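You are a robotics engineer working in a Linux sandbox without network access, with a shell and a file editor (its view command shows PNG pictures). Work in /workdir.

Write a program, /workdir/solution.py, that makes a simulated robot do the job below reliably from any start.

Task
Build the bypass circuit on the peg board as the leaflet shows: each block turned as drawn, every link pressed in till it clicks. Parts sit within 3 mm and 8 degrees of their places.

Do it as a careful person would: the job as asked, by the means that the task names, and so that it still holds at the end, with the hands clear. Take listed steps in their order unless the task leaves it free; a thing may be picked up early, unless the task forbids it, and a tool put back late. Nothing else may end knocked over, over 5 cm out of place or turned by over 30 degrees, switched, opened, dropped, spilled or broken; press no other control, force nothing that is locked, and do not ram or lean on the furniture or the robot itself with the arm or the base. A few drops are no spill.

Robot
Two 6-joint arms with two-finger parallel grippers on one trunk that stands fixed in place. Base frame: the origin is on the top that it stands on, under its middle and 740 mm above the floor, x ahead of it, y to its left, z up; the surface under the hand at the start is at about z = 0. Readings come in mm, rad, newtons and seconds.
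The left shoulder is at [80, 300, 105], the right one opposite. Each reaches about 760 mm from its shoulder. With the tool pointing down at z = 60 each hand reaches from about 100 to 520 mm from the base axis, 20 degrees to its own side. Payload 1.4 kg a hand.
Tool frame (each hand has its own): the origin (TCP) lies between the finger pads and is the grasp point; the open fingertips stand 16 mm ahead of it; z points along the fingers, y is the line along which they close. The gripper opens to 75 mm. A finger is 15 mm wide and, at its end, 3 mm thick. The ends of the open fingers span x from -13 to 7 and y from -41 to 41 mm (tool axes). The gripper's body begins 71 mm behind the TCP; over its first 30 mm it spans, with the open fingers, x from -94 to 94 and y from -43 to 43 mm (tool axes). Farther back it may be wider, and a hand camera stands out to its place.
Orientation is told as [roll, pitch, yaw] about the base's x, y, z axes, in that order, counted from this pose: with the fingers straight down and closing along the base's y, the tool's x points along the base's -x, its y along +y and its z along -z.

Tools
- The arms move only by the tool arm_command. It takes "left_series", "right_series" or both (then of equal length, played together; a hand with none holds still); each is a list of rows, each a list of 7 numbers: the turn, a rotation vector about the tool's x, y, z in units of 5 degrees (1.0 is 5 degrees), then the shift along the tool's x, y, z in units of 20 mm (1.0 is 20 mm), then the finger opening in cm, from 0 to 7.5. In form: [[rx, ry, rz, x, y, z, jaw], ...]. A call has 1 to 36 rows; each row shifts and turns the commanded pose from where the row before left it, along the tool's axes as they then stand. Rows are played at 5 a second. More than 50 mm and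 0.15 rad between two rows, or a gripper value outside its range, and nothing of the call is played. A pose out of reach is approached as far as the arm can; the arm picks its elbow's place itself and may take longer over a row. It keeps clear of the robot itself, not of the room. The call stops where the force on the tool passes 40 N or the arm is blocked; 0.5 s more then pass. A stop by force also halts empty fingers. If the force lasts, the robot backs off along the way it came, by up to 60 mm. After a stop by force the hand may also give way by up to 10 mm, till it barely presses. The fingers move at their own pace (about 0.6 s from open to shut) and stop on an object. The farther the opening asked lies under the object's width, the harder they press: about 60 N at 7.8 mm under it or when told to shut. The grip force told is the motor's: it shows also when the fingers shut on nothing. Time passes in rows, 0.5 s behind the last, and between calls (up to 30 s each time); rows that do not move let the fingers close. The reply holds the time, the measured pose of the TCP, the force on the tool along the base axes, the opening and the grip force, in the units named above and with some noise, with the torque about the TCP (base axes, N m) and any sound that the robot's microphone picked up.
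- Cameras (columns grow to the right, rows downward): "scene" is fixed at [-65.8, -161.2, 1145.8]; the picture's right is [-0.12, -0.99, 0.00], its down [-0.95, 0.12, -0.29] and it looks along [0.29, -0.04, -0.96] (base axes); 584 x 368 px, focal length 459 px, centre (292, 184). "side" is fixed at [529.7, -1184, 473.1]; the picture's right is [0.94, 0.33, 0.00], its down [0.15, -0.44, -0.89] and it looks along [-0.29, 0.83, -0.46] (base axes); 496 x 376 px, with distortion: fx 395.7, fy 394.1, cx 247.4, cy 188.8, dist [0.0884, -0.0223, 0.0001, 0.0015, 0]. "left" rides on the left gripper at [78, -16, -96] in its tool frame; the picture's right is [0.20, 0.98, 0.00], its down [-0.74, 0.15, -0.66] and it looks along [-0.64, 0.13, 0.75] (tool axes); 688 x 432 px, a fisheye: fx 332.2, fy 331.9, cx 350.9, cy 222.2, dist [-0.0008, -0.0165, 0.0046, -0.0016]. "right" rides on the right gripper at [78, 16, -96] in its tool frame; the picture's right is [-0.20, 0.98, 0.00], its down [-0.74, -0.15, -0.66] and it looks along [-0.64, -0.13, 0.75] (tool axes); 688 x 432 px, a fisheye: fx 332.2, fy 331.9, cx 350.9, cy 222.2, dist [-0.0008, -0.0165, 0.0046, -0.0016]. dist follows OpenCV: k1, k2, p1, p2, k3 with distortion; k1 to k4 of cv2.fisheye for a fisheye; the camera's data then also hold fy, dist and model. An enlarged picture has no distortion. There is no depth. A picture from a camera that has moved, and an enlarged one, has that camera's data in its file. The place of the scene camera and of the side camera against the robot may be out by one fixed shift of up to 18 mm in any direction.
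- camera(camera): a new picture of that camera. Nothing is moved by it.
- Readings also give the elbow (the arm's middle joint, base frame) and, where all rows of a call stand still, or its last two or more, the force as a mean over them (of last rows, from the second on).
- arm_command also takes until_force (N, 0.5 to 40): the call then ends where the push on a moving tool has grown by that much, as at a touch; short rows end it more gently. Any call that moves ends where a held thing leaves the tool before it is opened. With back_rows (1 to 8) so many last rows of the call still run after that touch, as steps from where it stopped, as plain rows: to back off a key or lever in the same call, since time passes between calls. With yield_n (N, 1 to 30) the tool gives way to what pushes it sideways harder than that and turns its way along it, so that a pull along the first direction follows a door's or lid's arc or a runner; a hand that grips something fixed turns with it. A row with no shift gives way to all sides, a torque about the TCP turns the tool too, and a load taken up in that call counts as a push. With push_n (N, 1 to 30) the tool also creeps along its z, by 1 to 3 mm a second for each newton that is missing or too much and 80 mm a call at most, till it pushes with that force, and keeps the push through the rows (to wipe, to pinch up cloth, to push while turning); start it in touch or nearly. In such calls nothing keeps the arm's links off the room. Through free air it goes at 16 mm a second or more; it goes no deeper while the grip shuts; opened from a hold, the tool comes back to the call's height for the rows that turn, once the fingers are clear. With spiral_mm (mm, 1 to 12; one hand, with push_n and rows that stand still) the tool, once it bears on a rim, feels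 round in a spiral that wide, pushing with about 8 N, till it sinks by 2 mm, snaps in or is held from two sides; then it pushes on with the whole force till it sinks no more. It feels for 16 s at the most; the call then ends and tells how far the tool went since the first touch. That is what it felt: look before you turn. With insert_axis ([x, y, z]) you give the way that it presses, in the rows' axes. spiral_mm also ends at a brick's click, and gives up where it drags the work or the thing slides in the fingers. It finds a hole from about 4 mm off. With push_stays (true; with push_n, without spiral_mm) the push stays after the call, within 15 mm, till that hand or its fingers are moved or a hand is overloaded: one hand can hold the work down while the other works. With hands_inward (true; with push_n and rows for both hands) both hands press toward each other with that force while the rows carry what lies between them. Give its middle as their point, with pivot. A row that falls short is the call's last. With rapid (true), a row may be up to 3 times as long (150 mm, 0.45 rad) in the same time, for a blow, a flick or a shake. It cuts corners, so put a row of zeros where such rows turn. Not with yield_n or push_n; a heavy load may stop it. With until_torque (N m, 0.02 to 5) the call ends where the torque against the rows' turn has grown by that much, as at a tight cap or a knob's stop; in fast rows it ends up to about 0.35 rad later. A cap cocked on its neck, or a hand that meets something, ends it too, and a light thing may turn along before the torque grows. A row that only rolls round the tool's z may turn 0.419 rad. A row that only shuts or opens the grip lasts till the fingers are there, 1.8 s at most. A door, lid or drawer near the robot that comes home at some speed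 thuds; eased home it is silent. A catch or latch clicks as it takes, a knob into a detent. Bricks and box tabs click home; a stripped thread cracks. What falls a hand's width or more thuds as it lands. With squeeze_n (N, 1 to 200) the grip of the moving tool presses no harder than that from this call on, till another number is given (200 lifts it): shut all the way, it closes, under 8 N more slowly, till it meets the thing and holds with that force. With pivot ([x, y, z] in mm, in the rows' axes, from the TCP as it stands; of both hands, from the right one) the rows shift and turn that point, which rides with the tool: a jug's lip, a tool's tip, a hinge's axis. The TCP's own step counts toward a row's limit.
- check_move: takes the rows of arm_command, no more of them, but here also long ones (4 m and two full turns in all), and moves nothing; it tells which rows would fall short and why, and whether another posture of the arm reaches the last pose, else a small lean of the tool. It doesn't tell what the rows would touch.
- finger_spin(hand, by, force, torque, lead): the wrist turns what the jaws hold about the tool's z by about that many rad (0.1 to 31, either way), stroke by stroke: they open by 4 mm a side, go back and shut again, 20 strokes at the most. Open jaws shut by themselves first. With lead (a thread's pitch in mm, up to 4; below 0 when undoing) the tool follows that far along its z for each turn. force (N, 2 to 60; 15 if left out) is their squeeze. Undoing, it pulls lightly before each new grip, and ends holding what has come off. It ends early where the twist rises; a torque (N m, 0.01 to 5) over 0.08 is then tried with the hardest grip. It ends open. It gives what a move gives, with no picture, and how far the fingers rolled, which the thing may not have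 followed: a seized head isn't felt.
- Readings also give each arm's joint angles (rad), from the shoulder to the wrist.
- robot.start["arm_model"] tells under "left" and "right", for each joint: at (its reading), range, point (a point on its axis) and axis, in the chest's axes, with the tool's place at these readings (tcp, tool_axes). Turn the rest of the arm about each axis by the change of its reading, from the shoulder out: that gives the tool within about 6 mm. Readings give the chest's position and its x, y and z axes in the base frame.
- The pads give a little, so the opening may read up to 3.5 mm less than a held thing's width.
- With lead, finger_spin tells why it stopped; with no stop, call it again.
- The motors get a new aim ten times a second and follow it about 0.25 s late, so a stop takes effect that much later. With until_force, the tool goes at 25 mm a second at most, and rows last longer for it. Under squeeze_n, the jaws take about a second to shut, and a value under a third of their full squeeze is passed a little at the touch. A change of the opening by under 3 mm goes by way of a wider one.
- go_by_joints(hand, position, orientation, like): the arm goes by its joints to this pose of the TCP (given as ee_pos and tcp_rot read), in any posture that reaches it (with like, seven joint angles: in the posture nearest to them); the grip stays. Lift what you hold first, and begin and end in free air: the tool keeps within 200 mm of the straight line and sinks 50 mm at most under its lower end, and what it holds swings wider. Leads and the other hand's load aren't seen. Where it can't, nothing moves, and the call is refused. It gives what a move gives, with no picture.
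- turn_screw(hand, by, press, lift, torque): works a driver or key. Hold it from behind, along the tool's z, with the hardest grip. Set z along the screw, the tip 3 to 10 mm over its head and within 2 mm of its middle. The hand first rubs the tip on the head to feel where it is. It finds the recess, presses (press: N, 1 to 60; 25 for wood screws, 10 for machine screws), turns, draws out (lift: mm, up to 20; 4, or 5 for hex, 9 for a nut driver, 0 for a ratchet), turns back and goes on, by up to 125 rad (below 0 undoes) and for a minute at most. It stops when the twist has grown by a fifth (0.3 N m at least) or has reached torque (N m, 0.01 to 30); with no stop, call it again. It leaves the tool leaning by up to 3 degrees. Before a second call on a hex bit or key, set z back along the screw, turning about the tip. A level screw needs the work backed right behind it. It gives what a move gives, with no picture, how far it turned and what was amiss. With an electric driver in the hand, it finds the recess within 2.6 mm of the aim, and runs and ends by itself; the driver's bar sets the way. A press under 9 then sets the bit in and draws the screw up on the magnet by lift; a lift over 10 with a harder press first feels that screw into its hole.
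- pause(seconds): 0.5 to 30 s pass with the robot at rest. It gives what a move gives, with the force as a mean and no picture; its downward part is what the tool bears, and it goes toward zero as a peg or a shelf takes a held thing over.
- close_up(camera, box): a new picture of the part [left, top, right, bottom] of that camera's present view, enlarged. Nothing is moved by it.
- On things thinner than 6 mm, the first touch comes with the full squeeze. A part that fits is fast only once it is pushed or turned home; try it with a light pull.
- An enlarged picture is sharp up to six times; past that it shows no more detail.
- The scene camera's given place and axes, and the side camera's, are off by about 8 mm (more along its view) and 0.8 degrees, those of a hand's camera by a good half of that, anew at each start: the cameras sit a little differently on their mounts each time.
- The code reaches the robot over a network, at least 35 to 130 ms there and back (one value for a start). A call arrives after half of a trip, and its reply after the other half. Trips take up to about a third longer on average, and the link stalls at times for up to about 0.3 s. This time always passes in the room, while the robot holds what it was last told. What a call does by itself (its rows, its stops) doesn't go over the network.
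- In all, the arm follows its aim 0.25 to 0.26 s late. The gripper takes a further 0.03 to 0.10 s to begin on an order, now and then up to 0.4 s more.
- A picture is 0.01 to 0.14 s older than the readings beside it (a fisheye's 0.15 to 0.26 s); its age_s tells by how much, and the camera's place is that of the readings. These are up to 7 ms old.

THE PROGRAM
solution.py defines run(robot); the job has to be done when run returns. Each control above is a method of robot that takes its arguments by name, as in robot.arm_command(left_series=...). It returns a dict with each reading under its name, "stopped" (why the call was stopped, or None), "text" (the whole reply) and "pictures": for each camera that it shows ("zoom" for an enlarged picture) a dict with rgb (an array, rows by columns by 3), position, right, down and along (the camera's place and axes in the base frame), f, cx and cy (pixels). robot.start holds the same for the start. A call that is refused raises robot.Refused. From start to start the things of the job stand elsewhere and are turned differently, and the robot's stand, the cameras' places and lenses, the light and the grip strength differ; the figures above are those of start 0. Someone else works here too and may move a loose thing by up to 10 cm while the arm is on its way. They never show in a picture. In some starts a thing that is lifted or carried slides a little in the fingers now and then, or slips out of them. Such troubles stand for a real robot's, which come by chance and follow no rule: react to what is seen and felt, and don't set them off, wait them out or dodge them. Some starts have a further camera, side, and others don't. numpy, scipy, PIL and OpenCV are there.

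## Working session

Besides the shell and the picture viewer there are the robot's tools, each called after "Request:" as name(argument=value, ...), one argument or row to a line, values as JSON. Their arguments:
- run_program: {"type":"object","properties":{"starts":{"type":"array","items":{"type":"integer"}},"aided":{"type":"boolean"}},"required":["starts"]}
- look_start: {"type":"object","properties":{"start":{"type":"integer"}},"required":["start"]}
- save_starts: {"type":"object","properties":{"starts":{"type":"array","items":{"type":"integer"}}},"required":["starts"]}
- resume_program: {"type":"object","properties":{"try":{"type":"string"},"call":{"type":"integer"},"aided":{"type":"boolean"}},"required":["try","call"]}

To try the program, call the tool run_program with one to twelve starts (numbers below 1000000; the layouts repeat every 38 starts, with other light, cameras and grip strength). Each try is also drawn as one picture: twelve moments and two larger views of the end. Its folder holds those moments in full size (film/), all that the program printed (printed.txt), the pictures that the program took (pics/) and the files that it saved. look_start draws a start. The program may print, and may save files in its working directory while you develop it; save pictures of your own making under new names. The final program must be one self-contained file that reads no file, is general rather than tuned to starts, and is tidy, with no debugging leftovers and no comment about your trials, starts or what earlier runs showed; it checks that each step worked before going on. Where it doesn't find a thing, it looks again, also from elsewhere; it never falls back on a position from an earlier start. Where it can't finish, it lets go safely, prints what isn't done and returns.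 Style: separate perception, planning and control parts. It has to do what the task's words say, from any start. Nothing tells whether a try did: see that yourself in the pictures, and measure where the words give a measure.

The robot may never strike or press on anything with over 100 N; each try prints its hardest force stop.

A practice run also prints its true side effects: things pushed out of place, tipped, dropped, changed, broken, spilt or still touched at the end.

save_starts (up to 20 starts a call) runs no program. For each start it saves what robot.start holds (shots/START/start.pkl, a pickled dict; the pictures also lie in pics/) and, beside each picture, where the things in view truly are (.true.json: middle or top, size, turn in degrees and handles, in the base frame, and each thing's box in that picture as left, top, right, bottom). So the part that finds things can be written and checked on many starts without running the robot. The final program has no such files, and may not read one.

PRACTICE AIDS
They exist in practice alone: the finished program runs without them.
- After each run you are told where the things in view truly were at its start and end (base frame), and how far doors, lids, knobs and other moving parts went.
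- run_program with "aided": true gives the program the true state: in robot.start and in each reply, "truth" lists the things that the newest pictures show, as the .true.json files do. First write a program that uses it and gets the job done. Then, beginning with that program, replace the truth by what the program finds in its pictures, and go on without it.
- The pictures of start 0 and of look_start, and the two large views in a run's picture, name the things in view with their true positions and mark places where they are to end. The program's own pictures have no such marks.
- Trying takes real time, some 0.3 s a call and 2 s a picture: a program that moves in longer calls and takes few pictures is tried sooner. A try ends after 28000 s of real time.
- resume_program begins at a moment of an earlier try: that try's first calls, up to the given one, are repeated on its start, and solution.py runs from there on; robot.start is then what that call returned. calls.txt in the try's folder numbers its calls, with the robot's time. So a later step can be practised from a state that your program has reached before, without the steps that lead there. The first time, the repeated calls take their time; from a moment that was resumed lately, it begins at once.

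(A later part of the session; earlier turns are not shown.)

```bash
cd /workdir; ls; wc -l src/*; cat src/00_head* src/30_arm* src/35_layout* src/40_room*
```

```text
dev
pics
runs
shots
solution.py
src
start0
   133 src/00_head.py
   124 src/10_shapes.py
   186 src/12_parts.py
   216 src/20_vision.py
   262 src/22_detect.py
   157 src/30_arm.py
   252 src/35_layout.py
   176 src/40_room.py
    91 src/45_grasps.py
   204 src/50_planner.py
   190 src/60_control.py
   205 src/65_scout.py
   145 src/68_handler.py
   168 src/70_job.py
  2509 total
"""Build the bypass circuit on the peg board.

Lengths are in mm and angles in rad.  Poses are 4 x 4 matrices.
"""
import collections
import contextlib
import functools
import itertools
import math
from dataclasses import dataclass, field, replace

import cv2
import numpy as np
from scipy.spatial import ConvexHull
from scipy.spatial.transform import Rotation


# ======================================================================
# Geometry
# ======================================================================

DEG = np.pi / 180


def turn(vector):
    return Rotation.from_rotvec(vector).as_matrix()


def turn_vector(matrix):
    return Rotation.from_matrix(matrix).as_rotvec()


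def rot_x(angle):
    c, s = np.cos(angle), np.sin(angle)
    return np.array([[1, 0, 0], [0, c, -s], [0, s, c]])


def rot_y(angle):
    c, s = np.cos(angle), np.sin(angle)
    return np.array([[c, 0, s], [0, 1, 0], [-s, 0, c]])


def rot_z(angle):
    c, s = np.cos(angle), np.sin(angle)
    return np.array([[c, -s, 0], [s, c, 0], [0, 0, 1]])


def pose(rotation=np.eye(3), position=(0, 0, 0)):
    result = np.eye(4)
    result[:3, :3] = rotation
    result[:3, 3] = position
    return result


def shift(x, y, z):
    return pose(position=(x, y, z))


def flat_pose(x, y, yaw, z=0.0):
    return pose(rot_z(yaw), (x, y, z))


def lifted(frame, height):
    return shift(0, 0, height) @ frame


def backed(tool, distance):
    return tool @ shift(0, 0, -distance)


def inverse(frame):
    return pose(frame[:3, :3].T, -frame[:3, :3].T @ frame[:3, 3])


def apply(frame, points):
    return np.asarray(points) @ frame[:3, :3].T + frame[:3, 3]


def twist_pose(twist):
    """The pose of a twist: a rotation vector followed by a shift."""
    return pose(turn(twist[:3]), twist[3:])


def pose_twist(frame):
    return np.concatenate([turn_vector(frame[:3, :3]), frame[:3, 3]])


def pose_gap(a, b):
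    """The distance and the angle between two poses."""
    twist = pose_twist(inverse(a) @ b)
    return np.linalg.norm(twist[3:]), np.linalg.norm(twist[:3])


def poses_between(start, end, distance, angle):
    """Poses along a straight line, without its start, no farther apart than the distance and the angle."""
    swing, way = turn_vector(start[:3, :3].T @ end[:3, :3]), end[:3, 3] - start[:3, 3]
    count = int(max(np.linalg.norm(way) / distance, np.linalg.norm(swing) / angle)) + 1
    return [pose(start[:3, :3] @ turn(swing * share), start[:3, 3] + way * share)
            for share in np.arange(1, count + 1) / count]


def adjoint(frame):
    """The matrix that takes a twist from this frame into the one that it stands in."""
    rotation = frame[:3, :3]
    return np.block([[rotation, np.zeros((3, 3))], [np.cross(frame[:3, 3], rotation.T).T, rotation]])


def turn_onto(a, b):
    """The least turn that takes one unit vector onto another."""
    return turn(unit(np.cross(a, b)) * np.arccos(np.clip(a @ b, -1, 1)))


def yaw_of(frame):
    return np.arctan2(frame[1, 0], frame[0, 0])


def wrap(angle, period=2 * np.pi):
    return (angle + period / 2) % period - period / 2


def lengths(vectors):
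    return np.sqrt(np.einsum("...i,...i", vectors, vectors))


def unit(vectors):
    return vectors / (lengths(vectors)[..., None] + 1e-12)


def spread(tilt, yaw, sideways, height):
    """Standard deviations of a twist, from degrees and mm."""
    return np.array([tilt * DEG, tilt * DEG, yaw * DEG, sideways, sideways, height])


# ======================================================================
# The arms' kinematics and calibration
# ======================================================================

SIDES = {"left": 1, "right": -1}
DOWN = np.diag([-1.0, 1.0, -1.0])
SHOULDER_OFFSET, UPPER_ARM, FOREARM, WRIST_LINK = 20.0, 264.0, (245.0, 60.0), 74.0
LIMBS, ELBOW_KINK = np.array([UPPER_ARM, math.hypot(*FOREARM)]), math.atan2(FOREARM[1], FOREARM[0])
TCP_FROM_WRIST = np.array([-44.0, 0.0, -166.3])
HAND_MIDDLE = np.array([-39.0, 0.0, -86.0])
BACKLASH = np.array([0.11, 0.06, 0.02, 0.04, 0.10, 0.08]) * DEG


def arm_base(side):
    return np.array([60.0, 300.0 * side, 105.0])


def joint_limits(side):
    """Of the turn, shoulder, elbow, wrist pitch, wrist swing and roll."""
    turn_range = (-3.0, 2.55) if side > 0 else (-2.55, 3.0)
    return np.array([turn_range, (-1.53, 2.05), (0.5, 3.05), (-1.535, 1.535), (-1.535, 1.535), (-2.055, 2.055)]).T


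def joint_frames(side, joints):
    """The frames behind each joint and, last, the tool's."""
    steps = [pose(rot_z(joints[0]), arm_base(side)),
             pose(rot_y(joints[1]), (SHOULDER_OFFSET, 0, 0)),
             pose(rot_y(joints[2] - np.pi / 2), (0, 0, UPPER_ARM)),
             pose(rot_y(joints[3] - np.pi / 2), (FOREARM[0], 0, FOREARM[1])),
             pose(rot_x(joints[4]), (0, 0, -WRIST_LINK)),
             pose(rot_z(joints[5])),
             pose(DOWN, TCP_FROM_WRIST)]
    return list(itertools.accumulate(steps, np.matmul))


def forward(side, joints):
    return joint_frames(side, joints)[-1]


def to_cylinder(joints):
    """The turn, the wrist's reach and height from the shoulder, and the hand's pitch, swing and roll."""
    slopes = np.array([joints[1], joints[1] + joints[2] - ELBOW_KINK])
    return np.array([joints[0], LIMBS @ np.sin(slopes), LIMBS @ np.cos(slopes), joints[1:4].sum() - np.pi, *joints[4:]])


def from_cylinder(heading, ahead, up, pitch, swing, roll):
    """The joint angles for these coordinates, or None if the wrist is too far."""
    cosine = (ahead ** 2 + up ** 2 - LIMBS @ LIMBS) / (2 * LIMBS.prod())
    if abs(cosine) > 1:
        return None
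    bend = math.acos(cosine)
    shoulder = math.atan2(ahead, up) - math.atan2(LIMBS[1] * math.sin(bend), LIMBS[0] + LIMBS[1] * cosine)
    elbow = bend + ELBOW_KINK
    return np.array([heading, shoulder, elbow, wrap(pitch + np.pi - shoulder - elbow), swing, roll])


def solve_joints(side, tool):
    """The joint angles for a pose of the tool, or None if it is too far."""
    hand = tool[:3, :3] @ DOWN
    wrist = tool[:3, 3] - hand @ TCP_FROM_WRIST - arm_base(side)
    heading = math.atan2(wrist[1], wrist[0])
    local = rot_z(-heading) @ hand
    pitch = math.atan2(local[0, 2], local[2, 2])
    return from_cylinder(heading, math.hypot(*wrist[:2]) - SHOULDER_OFFSET + WRIST_LINK * math.sin(pitch),
                         wrist[2] + WRIST_LINK * math.cos(pitch), pitch,
                         math.atan2(-local[1, 2], math.hypot(*local[1, :2])), math.atan2(*local[1, :2]))


def nominal_mount(side):
    """The hand camera's pose in the tool's frame, as designed."""
    along = unit(np.array([-0.643, 0.133 * side, 0.754]))
    right = unit(np.cross([0, 0, -1], along))
    return pose(np.stack([right, np.cross(along, right), along], 1), (78.2, -16.2 * side, -96.4))


MOUNTS = {side: nominal_mount(side) for side in SIDES.values()}


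def sag_levers(side, joints):
    """The lever of the hand's weight about the shoulder, the elbow, the wrist's pitch and its swing."""
    frames = joint_frames(side, joints)
    middle = apply(frames[-1], HAND_MIDDLE)
    axes = [(frames[index][:3, 3], frames[index][:3, axis]) for index, axis in ((1, 1), (2, 1), (3, 1), (4, 0))]
    return np.array([(middle[0] - point[0]) * axis[1] - (middle[1] - point[1]) * axis[0] for point, axis in axes])


class Calibration:
    """A Kalman filter for the board's place and for all that makes the hands and their cameras miss their readings."""
    BOARD, STAND, SAG = slice(0, 3), slice(3, 6), slice(6, 10)
    OFFSETS, MOUNT = {1: slice(10, 16), -1: slice(22, 28)}, {1: slice(16, 22), -1: slice(28, 34)}

    def __init__(self):
        self.state = np.zeros(34)
        self.state[self.SAG] = np.array([0.1, 0.15, 0.6, 0.7]) * DEG      # for each 100 mm of lever
        arm = [*np.array([1.0, 1.0, 1.5, 2.0, 2.0, 2.0]) * DEG, *spread(0.35, 0.35, 3.5, 3.5)]
        self.covariance = np.diag(np.square([30, 30, 3 * DEG, 0.8 * DEG, 0.8 * DEG, 3.0,
                                             *np.array([0.06, 0.15, 0.3, 0.4]) * DEG, *arm, *arm]))

    def board(self, state=None):
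        return flat_pose(*(self.state if state is None else state)[self.BOARD])

    def offsets(self, side):
        return self.state[self.OFFSETS[side]]

    def mount(self, side, state=None):
        return MOUNTS[side] @ twist_pose((self.state if state is None else state)[self.MOUNT[side]])

    def tool(self, side, joints, state=None):
        """The tool's pose over the table at these joint readings."""
        state = self.state if state is None else state
        roll, pitch, height = state[self.STAND]
        joints = joints + state[self.OFFSETS[side]]
        joints[1:5] += state[self.SAG] * sag_levers(side, joints) / 100
        return pose(rot_x(roll) @ rot_y(pitch), (0, 0, height)) @ forward(side, joints)

    def camera(self, side, joints, state=None):
        return self.tool(side, joints, state) @ self.mount(side, state)

    def reading(self, side, joints):
        """The tool's pose as the motors tell it where a faultless arm would have these joint angles."""
        near = joints - self.offsets(side)
        return forward(side, joints) @ inverse(self.tool(side, near)) @ forward(side, near)

    def _jacobian(self, function):
        value = function(self.state)
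        nudges = 1e-4 * np.eye(len(self.state))
        return value, np.stack([(function(self.state + nudge) - value) / 1e-4 for nudge in nudges], 1)

    def _update(self, mismatch, noise):
        """Drive mismatch(state) toward zero, unless it is far beyond belief."""
        value, jacobian = self._jacobian(mismatch)
        weight = np.linalg.inv(jacobian @ self.covariance @ jacobian.T + noise)
        if value @ weight @ value > 50:
            return False
        gain = self.covariance @ jacobian.T @ weight
        self.state = self.state - gain @ value
        self.covariance = self.covariance - gain @ jacobian @ self.covariance
        return True

    def see_fingers(self, side, seen, covariance):
        """`seen` is the tool's pose in its own camera."""
        return self._update(lambda state: pose_twist(self.mount(side, state) @ seen),
                            covariance + np.diag(spread(0.1, 0.1, 0.2, 0.2) ** 2))

    def see_board(self, side, joints, seen, covariance):
        def mismatch(state):
            return pose_twist(inverse(self.board(state)) @ self.camera(side, joints, state) @ seen)
        return self._update(mismatch, covariance + np.diag(spread(0.2, 0.2, 0.7, 0.6) ** 2))

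    def doubt(self, side, joints):
        """How far the board may seem moved to this camera: deviations of a twist in the camera's frame."""
        camera = inverse(self.board()) @ self.camera(side, joints)
        _, jacobian = self._jacobian(
            lambda state: pose_twist(inverse(self.camera(side, joints, state)) @ self.board(state) @ camera))
        return np.sqrt(np.diag(jacobian @ self.covariance @ jacobian.T))


# ======================================================================
# Perception: what stands where
# ======================================================================

WORKSPACE = np.array([-70.0, -900.0]), np.array([720.0, 740.0])
SCENE_DOUBT, HAND_DOUBT = 3.0, 0.5
GRASP_DOUBT = np.array([0.8 * DEG, 4 * DEG, 0.8 * DEG, 4, 0.5, 4])      # of a twist in the tool's frame
NARROWING = (3.0, 1.5, 0.8, 0.6, 0.4, 0.3, 0.3)


def levelled(frame):
    return flat_pose(frame[0, 3], frame[1, 3], yaw_of(frame))


def locate(members, view, guess, ranges, deviation):
    """Fit a large thing that stands on the table within the ranges of x, y and yaw round a guess."""
    coarse = twist_grid(0, 0, (ranges[2] * DEG, 3 * DEG), (ranges[0], 5), (ranges[1], 5), 0)
    fine = twist_grid(0, 0, (3 * DEG, 0.75 * DEG), (14, 2), (14, 2), 0)
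    return max((find_pose(members, view, rough, deviation, fine, best=1, reaches=(5, 3, 2, 1.5))
                for rough in search_poses(members, view, guess, coarse, 8, best=4, most=120)),
               key=lambda fit: fit.score)


def find_clutter(view, blockers):
    """Prisms over whatever is bigger than a part, unlike the table, and at its far side."""
    top = TopView(view, (560, WORKSPACE[0][1]), (760, WORKSPACE[1][1]), 0.0, blockers)
    table = TopView(view, (400, -700), (600, 600), 0.0, blockers).usual
    tints = top.tints(table)
    strange = ((np.abs(tints[..., :2]).max(-1) > 0.2) | (tints[..., 2] < -0.7)) & top.shown
    strange = cv2.morphologyEx(strange.astype(np.uint8), cv2.MORPH_OPEN, np.ones((2, 2)))
    bodies = []
    for contour in cv2.findContours(strange, cv2.RETR_EXTERNAL, cv2.CHAIN_APPROX_SIMPLE)[0]:
        if cv2.contourArea(contour) * top.CELL ** 2 > 2700:
            columns, rows = cv2.approxPolyDP(cv2.convexHull(contour), 1.5, True)[:, 0].T
            foot = top.points[rows, columns]
            bodies.append(Body(Solid(np.vstack([foot, foot + (0, 0, 55)]), spacing=20.0), np.eye(4), 5.0))
    return bodies


def fit_fingers(view, tool, opening):
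    """The tool's pose as its own camera sees it."""
    mount = inverse(tool) @ view[1]
    fit = fit_pose([(finger_silhouette(opening), inverse(mount))], view, view[1], spread(0.35, 0.35, 3.5, 3.5),
                   reaches=(8, 5, 3, 1.5, 0.8, 0.6))
    into_camera = adjoint(inverse(mount))
    return replace(fit, pose=fit.pose @ inverse(mount), information=into_camera.T @ fit.information @ into_camera)


def fit_load(wide, close, tool, opening, kind, held, is_measured):
    """The pose in the tool's frame of a held part, from a wide and a close view, or None.

    Edges behind the part can mimic its own, so it counts as slid or swung only where that fits clearly better.
    """
    def best_fit(deviation, reaches, starts):
        return max((fit_pose([(shape, held)], close, tool, deviation, fingers, reaches, start)
                    for shape in kind.close_shapes for start in starts), key=lambda fit: fit.score)

    fingers = gripper_blockers(tool, opening, 0.7)
    if is_measured:
        fit = best_fit(spread(0.1, 0.1, 0.1, 0.1), NARROWING[-1:], [tool])
    else:
        fit = best_fit(GRASP_DOUBT, NARROWING, [tool @ pose(rot_x(roll * DEG)) for roll in (0, -1.5, 1.5)])
    twists = twist_grid(0, (36 * DEG, 6 * DEG), 0, (14, 2), 0, (8, 2))
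    sunk = [tool @ shift(*(depth * DOWNWARD @ tool[:3, :3] * [1, 0, 1])) for depth in (0, 2.5, 5, 7.5, 10)]
    moved = best_fit(np.array([1.5 * DEG, 8 * DEG, 1.5 * DEG, 6, 0.6, 5]), NARROWING[1:],
                     sunk + search_poses([(kind.shape, held)], wide, tool, twists, 3, fingers))
    if moved.support > fit.support + 0.1 and moved.score > fit.score:
< truncated lines 382-482 >
...n SIDES.values()], 0)
        cells = self.cells[(self.cell_doubts > doubt) & within_reach & self.near(self.board[:3, 3], 680)]
        feet = [Body(ARM_PLATES[0].solid, plate.pose) for plate in ARM_PLATES]
        return cells[~hidden(np.insert(cells, 2, 2.0, 1), np.array([320.0, 0.0, 1e5]), self.furniture() + feet)]

    def see_fixed_things(self, view, robot):
        """Find the rack, the leaflet and the clutter in the scene camera's view."""
        rack = locate([(RACK, np.eye(4))], view, shift(330, -100, 0), (130, 620, 9), spread(0.1, 2, 10, 0.1))
        leaflet = locate([(LEAFLET, np.eye(4))], view, shift(540, 0, 0), (90, 520, 12), spread(0.7, 2, 10, 2))
        self.rack = levelled(rack.pose) if rack.support > 0.5 else None
        self.leaflet = levelled(leaflet.pose) if leaflet.support > 0.5 else None
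        self.clutter = []
        self.clutter = find_clutter(view, robot + self.furniture())

    def fit_board(self, view, robot, doubt):
        """The board in a hand's view, given the deviations of a twist of the camera."""
        camera, members, guess = view[1], self.board_members(), self.board
        screens = robot + [part.body for part in self.loose if part.doubt < 10]
        swing = 2.2 * math.hypot(doubt[:2].max(), doubt[3:5].max() / pose_gap(camera, guess)[0])
        if swing > 1.5 * DEG:
            twists = twist_grid(*[(swing, 1.5 * DEG)] * 2, (2.2 * doubt[2], 2.5 * DEG), 0, 0, (min(2.2 * doubt[5], 32), 8))
            seen = inverse(camera) @ guess
            rough = find_pose([(shape, seen @ frame) for shape, frame in members], view, camera,
                              2 * doubt + spread(0.5, 0.5, 2, 2), twists, 8, screens, 5, (8, 5, 3, 1.5, 1))
            guess = rough.pose @ seen
        return fit_pose(members, view, guess, spread(0.7, 0.7, 2, 2), screens, (3, 2, 1, 0.8))

    def sits(self, view, robot, board, slot):
        """Whether the slot's part shows in its place, turned as drawn; None if this view can't tell."""
        others = [Body(other.kind.shape.covers[0], board @ other.pose) for other in self.filled if other is not slot]
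        place = board @ slot.pose
        turns = attitudes(slot.kind, tipped=False)
        fit = max((fit_pose([(slot.kind.shape, np.eye(4))], view, place @ pose(rotation), spread(2, 3, 1.5, 1.5),
                            robot + others) for rotation in turns), key=lambda fit: fit.score)
        if share_in_view(slot.kind, fit, view) < 0.45:
            return None
        distance, angle = pose_gap(place, fit.pose)
        return bool(fit.support > 0.55 and distance < 2.5 and angle < 6 * DEG)

    def see_rack(self, view, robot):
        """Bring the rack's place up to date from a hand's view."""
        if self.rack is not None:
            fit = fit_pose([(RACK, np.eye(4))], view, self.rack, spread(0.2, 1.0, 4, 1), robot, (6, 3, 1.5, 1))
            if fit.count > 60 and fit.support > 0.55:
                self.rack = levelled(fit.pose)

    def see_parts(self, view, robot, low, high, doubt):
        """Bring the loose parts in a region up to date; gives those seen."""
        screens = robot + self.furniture() + self.fittings()
        tops = [top := TopView(view, low, high, 16.0, screens)]
        if places := [(self.board @ slot.pose)[:2, 3] for slot in self.filled]:
            over_blocks = np.maximum(low, np.min(places, 0) - 55), np.minimum(high, np.max(places, 0) + 55)
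            if np.all(over_blocks[1] - over_blocks[0] > 60):
                tops.append(TopView(view, *over_blocks, 36.0, screens))
        points, tangents, _ = visible_outline(self.board_members(), robot, self.board, view[1])
        finder = Finder(view, self.plates() + self.fittings(), screens + self.plates(),
                        (apply(self.board, points), tangents @ self.board[:3, :3].T))
        in_view = [part for part in self.loose if np.all((low < part.centre[:2]) & (part.centre[:2] < high))
                   and shows(view, apply(part.pose, part.kind.bounds.points), screens).mean() > 0.4]
        found, hints = finder.find(tops, self.missing(), in_view)
        if doubt == SCENE_DOUBT:
            self.hints = hints
        seen = []
        for fresh in found:
            known = [part for part in self.loose + self.lost if part.kind is fresh.kind and part not in seen
                     and np.linalg.norm(part.centre - fresh.centre) < 30]
            part = min(known, key=lambda part: np.linalg.norm(part.centre - fresh.centre), default=fresh)
            part.pose, part.doubt, part.score = fresh.pose, doubt, fresh.score
            seen.append(part)
        unseen = [part for part in self.loose if part not in seen]
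        self.loose, self.lost = seen + unseen, [part for part in self.lost if part not in seen]
        for part in unseen:
            if top.share_shown(part.centre) > 0.97 or any(part.overlaps(other) for other in seen):
                self.forget(part)
        self.cell_doubts = np.minimum(self.cell_doubts, np.where(top.shows_clearly(self.cells), doubt, np.inf))
        return seen

    def forget(self, part):
        """Give up a part's place; the table round it has to be seen anew."""
        if part in self.loose:
            self.loose.remove(part)
            self.lost.append(part)
        self.cell_doubts[self.near(part.centre, 130 if part.score > 110 else 30)] = np.inf


# ======================================================================
# Planning: room for the arms, and paths
# ======================================================================

ARM_PIECES = [  # the index of the joint frame that carries the piece, and the piece
    (0, coarse_box((-36, -36, -105), (36, 36, 0))),
    (1, coarse_box((-36, -42, -36), (36, 42, 306))),
    (2, coarse_box((-42, -45, -42), (80, 45, 92))),
    (2, coarse_box((60, -38, 26), (278, 38, 94))),
    (3, coarse_box((-45, -42, -108), (52, 42, 34))),
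    (5, coarse_box((-34, -34, -70), (34, 34, 34))),
    (6, coarse_box((-96, -44, -101), (9, 44, -62))),
]
CAMERA_CASE = box((-12, -12, -22), (12, 12, 2), spacing=8.0)
CAMERA_STALK = coarse_box((0, -24, -125), (80, 24, -100))
KEEP_OUT = [((84, -22, -128), 65), ((-36, 0, -68), 119), ((-23, 0, 19), 103)]   # spheres that bar the upper arm's axis
HAND_SPHERES = np.array([(79, -8, -133, 63), (-12, 35, -26, 66), (-41, -7, -105, 114), (-6, -31, -13, 60)])
TRUNK_RODS = np.array([(55, 220, 44, 0, 160, 0, 0), (0, 0, 0, 0, 0, 41, 14), (0, 0, 90, -210, 0, 490, -16)])
FINGER_BODIES = {side: [Solid(piece.corners, spacing=3.0 + 5 * index) for index, piece in enumerate(pieces)]
                 + [box((-95, min(side, 26 * side), -71), (7, max(side, 26 * side), -42), spacing=10.0)]
                 for side, pieces in FINGER_PIECES.items()}


def hand_bodies(side, tool, opening):
    bodies = [Body(piece, tool @ shift(0, finger * opening / 2, 0), margin)
              for finger, pieces in FINGER_BODIES.items() for piece, margin in zip(pieces, (0.0, 1.0, 3.0))]
    return bodies + [Body(CAMERA_CASE, tool @ MOUNTS[side], 3.0), Body(CAMERA_STALK, tool, 3.0)]


def arm_bodies(side, joints, opening):
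    """All of an arm, from its foot to its fingers."""
    frames = joint_frames(side, joints)
    return [Body(piece, frames[index], 4.0) for index, piece in ARM_PIECES] + hand_bodies(side, frames[-1], opening)


def trunk_leeway(side, tool):
    """About how much nearer the robot would let a hand come to the arms' feet and the mast.

    The robot's own check is mimicked by spheres (centre, radius) on the hand and rods (start, run, radius).
    """
    centres = apply(tool, HAND_SPHERES[:, :3] * (1, side, 1))
    centres[:, 1] = np.abs(centres[:, 1])
    offsets, runs = centres[:, None] - TRUNK_RODS[:, :3], TRUNK_RODS[:, 3:6]
    offsets -= np.clip((offsets * runs).sum(-1) / (runs * runs).sum(-1), 0, 1)[..., None] * runs
    return (np.linalg.norm(offsets, axis=-1) - HAND_SPHERES[:, 3:] - TRUNK_RODS[:, 6]).min()


class Room:
    """What stands in an arm's way, above a floor."""

    def __init__(self, bodies, floor=-np.inf):
        self.bodies, self.floor = bodies, floor
        self.centres = np.array([apply(body.pose, body.solid.centre) for body in bodies])
        self.reaches = np.array([body.solid.radius + body.margin for body in bodies])
        self.planes = [body.solid.planes @ inverse(body.pose) - [0, 0, 0, body.margin] for body in bodies]

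    def clearance(self, movers, enough=10.0):
        """The least gap between the movers and the room, margins taken off, or `enough`."""
        def gap(points, planes):
            return (points @ planes[:, :3].T + planes[:, 3]).max(-1).min()

        least = enough
        for mover in movers:
            centre, reach = apply(mover.pose, mover.solid.centre), mover.solid.radius + mover.margin
            if centre[2] - reach - self.floor < least:
                least = min(least, apply(mover.pose, mover.solid.corners)[:, 2].min() - mover.margin - self.floor)
            for index in np.flatnonzero(np.linalg.norm(self.centres - centre, axis=1) - self.reaches - reach < least):
                if gap(centre, self.planes[index]) - reach < least:
                    body = self.bodies[index]
                    corners = apply(inverse(mover.pose) @ body.pose, body.solid.corners)
                    least = min(least, gap(corners, mover.solid.planes) - body.margin - mover.margin,
                                gap(apply(mover.pose, mover.solid.hull_points), self.planes[index]) - mover.margin)
        return least


@dataclass
class Posture:
    """What decides an arm's outline, apart from its joint angles."""
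    side: int
    offsets: np.ndarray
    opening: float = 75.0
    load: Body = None         # a held part, in the tool's frame

    def joints_for(self, tool, spare=0.06):
        """Joint angles that put the tool there and keep off the joints' ends, or None."""
        joints = solve_joints(self.side, tool)
        return joints if joints is not None and self.allows(joints, spare) else None

    def limited(self, joints, spare=0.045):
        """The nearest joint angles that keep off the joints' ends, where the arm would stop."""
        low, high = joint_limits(self.side) + self.offsets
        return np.clip(joints, low + spare, high - spare)

    def allows(self, joints, spare):
        low, high = joint_limits(self.side)
        if np.any(joints - self.offsets < low + spare) or np.any(joints - self.offsets > high - spare):
            return False
        _, ahead, _, pitch, _, _ = to_cylinder(joints)
        if SHOULDER_OFFSET + ahead - WRIST_LINK * math.sin(pitch) < 70 + 100 * spare:
            return False
        if ahead > 330:
            return True
        frames = joint_frames(self.side, joints - self.offsets)
        centres = apply(inverse(frames[1]) @ frames[-1], [np.multiply(centre, (1, self.side, 1)) for centre, _ in KEEP_OUT])
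        centres[:, 2] -= np.clip(centres[:, 2], 0, UPPER_ARM)
        return np.all(np.linalg.norm(centres, axis=1) > [radius + 50 * spare for _, radius in KEEP_OUT])

    def clearance(self, room, joints, enough=10.0):
        """The gap between the arm and the room, and between its fingers and its own foot and upper arm."""
        bodies = arm_bodies(self.side, joints, self.opening)
        load = [Body(self.load.solid, forward(self.side, joints) @ self.load.pose)] if self.load else []
        if to_cylinder(joints)[1] < 280:
            enough = Room(bodies[:2]).clearance(bodies[len(ARM_PIECES):-2] + load, enough)
        return room.clearance(bodies[2:] + load, enough)


def line_path(posture, start, end, step):
    """Joint angles that take the tool straight from one pose to another, or None."""
    path = [posture.joints_for(tool, -0.1) for tool in poses_between(start, end, step, step / 200)]
    return None if any(joints is None for joints in path) else [posture.limited(joints, 0.01) for joints in path]


def sweep(posture, start, end):
    """Joint angles between two postures, with the wrist kept level as it swings round the arm's foot."""
    a, b = to_cylinder(start), to_cylinder(end)
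    heading, ahead, up, pitch, swing, roll = np.abs(b - a)
    length = math.hypot(heading * (max(a[1], b[1]) + 120) + 170 * swing, ahead + 240 * pitch, up) + 45 * roll
    count = int(max(length / 28, math.hypot(heading + roll, pitch, swing) / 0.11)) + 1
    return [posture.limited(from_cylinder(*(a + (b - a) * share))) for share in np.arange(1, count + 1) / count]


def raised(joints, height, inward=0.0, upright=0.0):
    """A posture with the wrist higher, nearer by a share and the hand straighter by a share."""
    heading, ahead, up, pitch, swing, roll = to_cylinder(joints)
    up = min(up + height, 400.0)
    ahead = min(ahead + inward * (230 - ahead), math.sqrt(505 ** 2 - up ** 2))
    return from_cylinder(heading, ahead, up, pitch * (1 - upright), swing * (1 - upright), roll)


def find_path(posture, room, start, end, wanted=12.0):
    """A free way between two postures, as low as may be, or None."""
    ends = [(to_cylinder(joints), posture.clearance(room, joints, wanted)) for joints in (start, end)]

    def is_free(joints):
        need = min(wanted, *(gap - 1.5 + 0.12 * np.abs((to_cylinder(joints) - place) * [300, 1, 1, 200, 200, 60]).max()
                             for place, gap in ends))
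        return posture.allows(joints, -0.1) and posture.clearance(room, joints, need) >= need

    random = np.random.default_rng(0)
    detours = [[]] + [[raised(joints, height, inward, inward) for joints in (start, end)]
                      for inward in (0.0, 0.4, 1.0) for height in (12, 25, 45, 80, 130)]
    detours += [[raised(joints, *random.random(3) * [180, 1, 1]) + random.normal(0, [0.25, 0, 0, 0, 0, 0.6])
                 for joints in (start, end)] for _ in range(60)]
    for stops in detours:
        legs = [sweep(posture, a, b) for a, b in zip([start] + stops, stops + [end])]
        path = [joints for leg in legs for joints in leg + leg[-1:]][:-1]
        if all(map(is_free, path[::5] + path)):
            return path
    return None


def viewpoints(posture, room, target, distances, clearance):
    """Postures (cost, joint angles) in which the hand's camera has the target in front of the fingers."""
    found = []
    for distance, tilt, heading in itertools.product(distances, (0, -18, 18, 34), np.arange(16) * np.pi / 8):
        axes = rot_z(heading) @ rot_y(-tilt * DEG) @ DOWN
        sight = axes @ unit(np.array([-0.45, 0.1 * posture.side, 0.89]))
        eye = target - distance * sight
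        joints = posture.joints_for(pose(axes, eye - axes @ MOUNTS[posture.side][:3, 3]), 0.12)
        if (joints is not None and trunk_leeway(posture.side, forward(posture.side, joints)) > 15
                and posture.clearance(room, joints, clearance) >= clearance
                and not hidden((target - 40 * sight)[None], eye, room.bodies)[0]):
            found.append((distance / 60 + abs(tilt) / 25, joints))
    return found
```

```bash
cd /workdir; cat src/45_grasps* src/50_planner*
```

```text
# ======================================================================
# Planning: grasps and handovers
# ======================================================================

@dataclass(eq=False)
class Grasp:
    pose: np.ndarray          # of the tool, in the part's frame
    axis: int                 # the part's axis along which the fingers close
    width: float
    cost: float = 0.0
    entry: np.ndarray = None  # the tool's pose before the fingers close, which may turn the part
    span: float = None        # the width that the part shows to the fingers then
    is_measured: bool = False

    def __post_init__(self):
        if self.entry is None:
            self.entry, self.span = self.pose, self.width


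def grasps(kind, part_pose):
    """The ways to pinch a part from above, the best first."""
    down = -part_pose[2, :3]
    found = []
    for axis, sign in itertools.product(range(3), (1, -1)):
        if abs(down[axis]) > np.sin(28 * DEG):
            continue
        closing = sign * np.eye(3)[axis]
        ahead = unit(down - down[axis] * np.eye(3)[axis])
        across = np.cross(closing, ahead)
        half_depth, half_length = 0.5 / np.max(np.abs([ahead, across]) / kind.widths, 1)
        slides = (0, -3, 3) if half_length < 10 else (0,) if kind.is_link and axis == 2 else (0, -8, 8)
        for lean, overlap, slide in itertools.product((0, -14, 14, -28, 26, -38, -46), (1.0, 0.6), slides):
            axes = np.stack([across, closing, ahead], 1) @ rot_y(lean * DEG)
            lowest = max(ahead @ axes @ [x, 0, FINGERTIP] for x in (-7, 6))
            pad = across @ axes @ [-2, 0, 10]
            depth = overlap * min(2 * half_depth - 2.8, 13.0) - half_depth
            position = kind.centre + (depth - lowest) * ahead + (slide - pad) * across
            found.append(Grasp(pose(axes, position), axis, kind.widths[axis],
                               (lean / 20) ** 2 + 5 * (1 - overlap) + 1.5 * bool(slide)))
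    return sorted(found, key=lambda grasp: grasp.cost)


def skewed(kind, grasp):
    """Variants of a grasp that meet the part at an angle and turn it square as the fingers close."""
    if kind.is_link and grasp.axis == 0:
        return
    closing = grasp.pose[:3, 1]
    along = unit(np.eye(3)[np.argmax(np.abs(grasp.pose[:3, 2]))])
    for yaw, roll in itertools.product((0, -15, 15, -30, 30), (0, -20, 20) if kind.is_link else (0,)):
        if yaw or roll:
            rotation = turn(along * yaw * DEG) @ turn(np.cross(closing, along) * roll * DEG)
            entry = pose(rotation, kind.centre - rotation @ kind.centre) @ grasp.pose
            span = grasp.width + 30 * math.sin(abs(yaw) * DEG) + 12 * math.sin(abs(roll) * DEG)
            yield replace(grasp, entry=entry, span=span, cost=grasp.cost + (abs(yaw) + abs(roll)) / 10)


MEETING_TURNS = Rotation.random(1500, random_state=0).as_matrix()
MEETING_GAP, MEETING_RUN = 9.0, 45.0


def hands_fit(giver, given, taker, taken):
    """The room that two hands leave each other on one part, in the handover and on their ways out."""
    least = 10.0
    for give, take, back, forth in ((0, 1, 0, 0), (0, 1, 0, 12), (1, 0, 0, 0), (1, 0, 12, 0)):
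        a = hand_bodies(giver, given.pose @ shift(0, 0, -back), given.width + 2 * MEETING_GAP * give)
        b = hand_bodies(taker, taken.pose @ shift(0, 0, -forth), taken.width + 2 * MEETING_GAP * take)
        least = min(Room(a).clearance(b, least), Room(b).clearance(a, least))
    return least


def find_meeting(giver, given, taker, taken, room):
    """A pose in the air at which one arm can take a part from the other, or None."""
    options = []
    for position, rotation in itertools.product(((260, 0, 140), (330, 0, 140), (280, 0, 200)), MEETING_TURNS):
        place = pose(rotation, position)
        tools = place @ given.pose, place @ taken.pose
        if max(tool[2, 2] for tool in tools) > 0.2 or (tools[0][1, 2] - tools[1][1, 2]) * giver.side > 0:
            continue
        joints = [posture.joints_for(tool @ shift(0, 0, -back), 0.12)
                  for posture, tool in zip((giver, taker), tools) for back in (0, MEETING_RUN)]
        if all(angles is not None for angles in joints):
            options.append((position[2] / 100 + np.abs(np.array(joints)[:, 3:]).max(), place, joints))
    for _, place, joints in sorted(options, key=lambda option: option[0])[:40]:
        giving, taking = arm_bodies(giver.side, joints[0], 75), arm_bodies(taker.side, joints[2], 75)
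        apart = min(Room(a).clearance(b[:6], 25) for a, b in ((giving, taking), (taking, giving)))
        if apart >= 25 and all(posture.clearance(room, angles, 15) >= 15
                               for posture, angles in zip((giver, giver, taker, taker), joints)):
            return place
    return None


# ======================================================================
# Planning: which part goes where, by which hand
# ======================================================================

HOVER = 35.0
SPOT = Solid([(46 * np.cos(a), 46 * np.sin(a), z) for a in np.arange(12) * np.pi / 6 for z in (1, 20)], spacing=12.0)


def parked(side):
    return np.array([2.3 * side, 0.1, 1.6, 1.44, 0.0, 0.0])


def looking_width(grasp):
    """An opening at which the camera sees the whole part between the fingers."""
    return min(75.0, grasp.span + 44)


@dataclass(frozen=True)
class Care:
    """How much room a grasp has to leave."""
    gap: float                # between the open finger and the part
    clearance: float          # to everything else
    leeway: float             # before the robot itself bars the move
    skews: bool = False
    spares_loose_parts: bool = True


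CARES = [Care(6.0, 1.5, 12.0), Care(4.0, -0.5, 6.0), Care(4.0, -0.5, 0.0, True), Care(4.0, -4.0, -8.0, True, False)]


@dataclass
class Delivery:
    """Where a held part goes: into a slot, onto the table, or to the other hand."""
    target: np.ndarray
    cost: float
    slot: Slot = None
    taken: Grasp = None


@dataclass
class Plan:
    part: Part
    side: int
    grasp: Grasp
    care: Care
    hover: np.ndarray         # joint angles above the grasp
    cost: float


def resting(kind, part_pose):
    """The part laid squarely on the table at the origin, the same side up."""
    up = part_pose[2, :3]
    axis = np.argmax(np.abs(up))
    rotation = turn_onto(np.sign(up[axis]) * np.eye(3)[axis], np.array([0.0, 0.0, 1.0]))
    if up[axis] < 0 and axis == 2:
        rotation = rot_x(np.pi)
    centred = pose(rotation, -rotation @ kind.centre)
    return lifted(centred, -apply(centred, kind.bounds.corners)[:, 2].min())


def hanging(kind, grasp):
    """The part as a hand that points straight down holds it, with it or the fingertips on the table."""
    part_pose = pose(DOWN) @ inverse(grasp.pose)
    return lifted(part_pose, max(FINGERTIP, -apply(part_pose, kind.bounds.corners)[:, 2].min()))


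class Planner:
    """Plans the next move of one part toward the open slots of its kind."""

    def __init__(self, layout, part, slots, joints, care):
        self.layout, self.part, self.kind, self.joints, self.care = layout, part, part.kind, joints, care
        self.others = [other.body for other in layout.loose if other is not part]
        self.slots = [slot for slot in slots if slot.kind is part.kind and self.is_free(layout.board @ slot.pose, -2.0)]
        self.postures = {side: Posture(side, layout.calibration.offsets(side)) for side in joints}
        self.rooms = {side: Room(layout.fixed_bodies() + self.others * care.spares_loose_parts
                                 + arm_bodies(-side, parked(-side), 75), floor=-3.0) for side in joints}
        self.upright_grasps = [grasp for grasp in grasps(part.kind, np.eye(4)) if grasp.cost < 2.0]
        self.into_slot = functools.cache(self._into_slot)

    def is_free(self, part_pose, clearance, bodies=()):
        bodies = [*bodies, *self.others]
        return not bodies or Room(bodies).clearance([Body(self.kind.bounds, part_pose)], clearance) >= clearance

    def access(self, side, part_pose, grasp, picking=False):
        """The cost and the hover posture of picking along the fingers or of placing from above, or None."""
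        posture, tool = self.postures[side], part_pose @ (grasp.entry if picking else grasp.pose)
        hover = backed(tool, HOVER) if picking else lifted(tool, HOVER)
        if (low := posture.joints_for(tool)) is None or (high := posture.joints_for(hover)) is None:
            return None
        leeway = min(20.0, trunk_leeway(side, tool), trunk_leeway(side, hover))
        if leeway < self.care.leeway:
            return None
        opening = (grasp.span if picking else grasp.width) + 2 * self.care.gap
        gap = replace(posture, opening=opening).clearance(self.rooms[side], low, 5.0)
        if gap < self.care.clearance or replace(posture, opening=looking_width(grasp)).clearance(
                self.rooms[side], high, 5.0) < self.care.clearance + 2:
            return None
        return 0.6 * (5.0 - gap) + 0.15 * (20.0 - leeway) + 0.3 * abs(low[5]) + 1.5 * max(0.0, 0.9 - high[2]), high

    def _into_slot(self, side, grasp):
        """The best way to seat the part as it is held, or None."""
        if self.kind.is_link and (grasp.axis != 1 or grasp.pose[2, 2] > -np.cos(34 * DEG)):
            return None
        options = []
        for slot, yaw in itertools.product(self.slots, np.arange(0, 6, self.kind.period)):
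            target = self.layout.board @ slot.pose @ pose(rot_z(yaw))
            if access := self.access(side, target, grasp):
                options.append(Delivery(target, access[0], slot))
        return min(options, key=lambda option: option.cost, default=None)

    def spots(self, near):
        """Free places on the table, those first that are near a point and the board."""
        places = self.layout.open_table()
        order = np.argsort(np.linalg.norm(places - near[:2], axis=1)
                           + 1.5 * np.linalg.norm(places - self.layout.board[:2, 3], axis=1))
        room = Room(self.layout.fixed_bodies() + self.others)
        return (place for place in places[order] if room.clearance([Body(SPOT, shift(*place, 0))], 1.0) >= 1.0)

    def onto_table(self, side, grasp, rest, onward):
        """A free place where the part can be set down in this rest, or None.

        With `onward`, a hand must be able to seat it from there.
        """
        if (rest @ grasp.pose)[2, 2] > -0.65:
            return None
        seating = [(other, next_grasp) for next_grasp in self.upright_grasps * onward for other in self.postures
                   if self.into_slot(other, next_grasp)]
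        if onward and not seating:
            return None
        middle = np.array([330.0, 200.0 * side])
        for place in self.spots(self.part.centre if onward else middle):
            options = []
            for yaw in np.arange(12) * np.pi / 6:
                target = flat_pose(*place, yaw) @ rest
                if self.postures[side].joints_for(lifted(target @ grasp.pose, HOVER + 20), 0.15) is None:
                    continue
                costs = [next_grasp.cost for other, next_grasp in seating if self.postures[other].joints_for(
                    lifted(target @ next_grasp.pose, HOVER + 20), 0.25) is not None]
                if costs or not onward:
                    options.append((min(costs, default=0.0), yaw, target))
            for _, _, target in sorted(options, key=lambda option: option[:2]):
                if self.access(side, target, grasp) and (
                        not onward or any(self.access(other, target, next_grasp, True) for other, next_grasp in seating)):
                    return Delivery(target, 8.0)
        return None

    def to_other_hand(self, side, grasp):
        """A handover after which the other hand can stand the part upright, or None."""
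        takes = [taken for taken in self.upright_grasps if taken.axis != grasp.axis
                 and (not self.kind.is_link or 0 in (taken.axis, grasp.axis))]
        room = Room(self.layout.fixed_bodies(), floor=25.0)
        for taken in sorted(takes, key=lambda taken: taken.cost + 3 * (self.into_slot(-side, taken) is None)):
            if hands_fit(side, grasp, -side, taken) > 1.5:
                meeting = find_meeting(self.postures[side], grasp, self.postures[-side], taken, room)
                if meeting is not None:
                    return Delivery(meeting, 8.0, taken=taken)
        return None

    def ways(self):
        """The kinds of delivery as functions of side and grasp, the best first."""
        rest, upright = resting(self.kind, self.part.pose), resting(self.kind, np.eye(4))
        relay = functools.partial(self.onto_table, rest=upright, onward=True)
        aside = [functools.partial(self.onto_table, rest=attitude, onward=False) for attitude in (upright, rest)]
        if self.part.pose[2, 2] > 0.8:
            return [self.into_slot, relay, aside[0]]
        return [self.into_slot, relay, aside[0], self.to_other_hand, aside[1]]

    def delivery(self, side, grasp, may_hand_over):
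        """What to do with the part as it is now held, or None."""
        ways = [way for way in self.ways() if may_hand_over or way != self.to_other_hand]
        ways.append(functools.partial(self.onto_table, rest=hanging(self.kind, grasp), onward=False))
        return next(filter(None, (way(side, grasp) for way in ways)), None)

    def picks(self, sides, plain_only):
        """Plans to pick the part up, the best first.  A grasp that failed twice is left out."""
        picks, options = [], grasps(self.kind, self.part.pose)
        if self.care.skews:
            options = [variant for grasp in options for variant in skewed(self.kind, grasp)]
        for grasp, side in itertools.product(options, sides):
            gaps = [pose_gap(miss, self.part.pose @ grasp.entry) for miss in self.part.misses]
            misses = sum(distance < 12 and angle < 10 * DEG for distance, angle in gaps)
            if misses >= 2 or (plain_only and picks and grasp.cost > 2.0):
                continue
            if access := self.access(side, self.part.pose, grasp, True):
                travel = np.abs(access[1] - self.joints[side]).max()
                cost = grasp.cost + access[0] + 0.8 * min(travel, 1.5) + 3 * misses
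                picks.append(Plan(self.part, side, grasp, self.care, access[1], cost))
        return sorted(picks, key=lambda pick: pick.cost)

    def plan(self, sides, direct_only):
        """The grasp by one of these hands that leads to the best delivery, or None."""
        picks = self.picks(sides, direct_only)
        direct = [replace(pick, cost=pick.cost + delivery.cost) for pick in picks[:40]
                  if (delivery := self.into_slot(pick.side, pick.grasp))]
        best = min(direct, key=lambda pick: pick.cost, default=None)
        if direct_only or (best and best.cost < picks[0].cost + 8):
            return best
        for way in self.ways()[1:]:
            for pick in picks[:40 if way == self.to_other_hand else 6]:
                if way(pick.side, pick.grasp):
                    return replace(pick, cost=pick.cost + 8)
        return best
```

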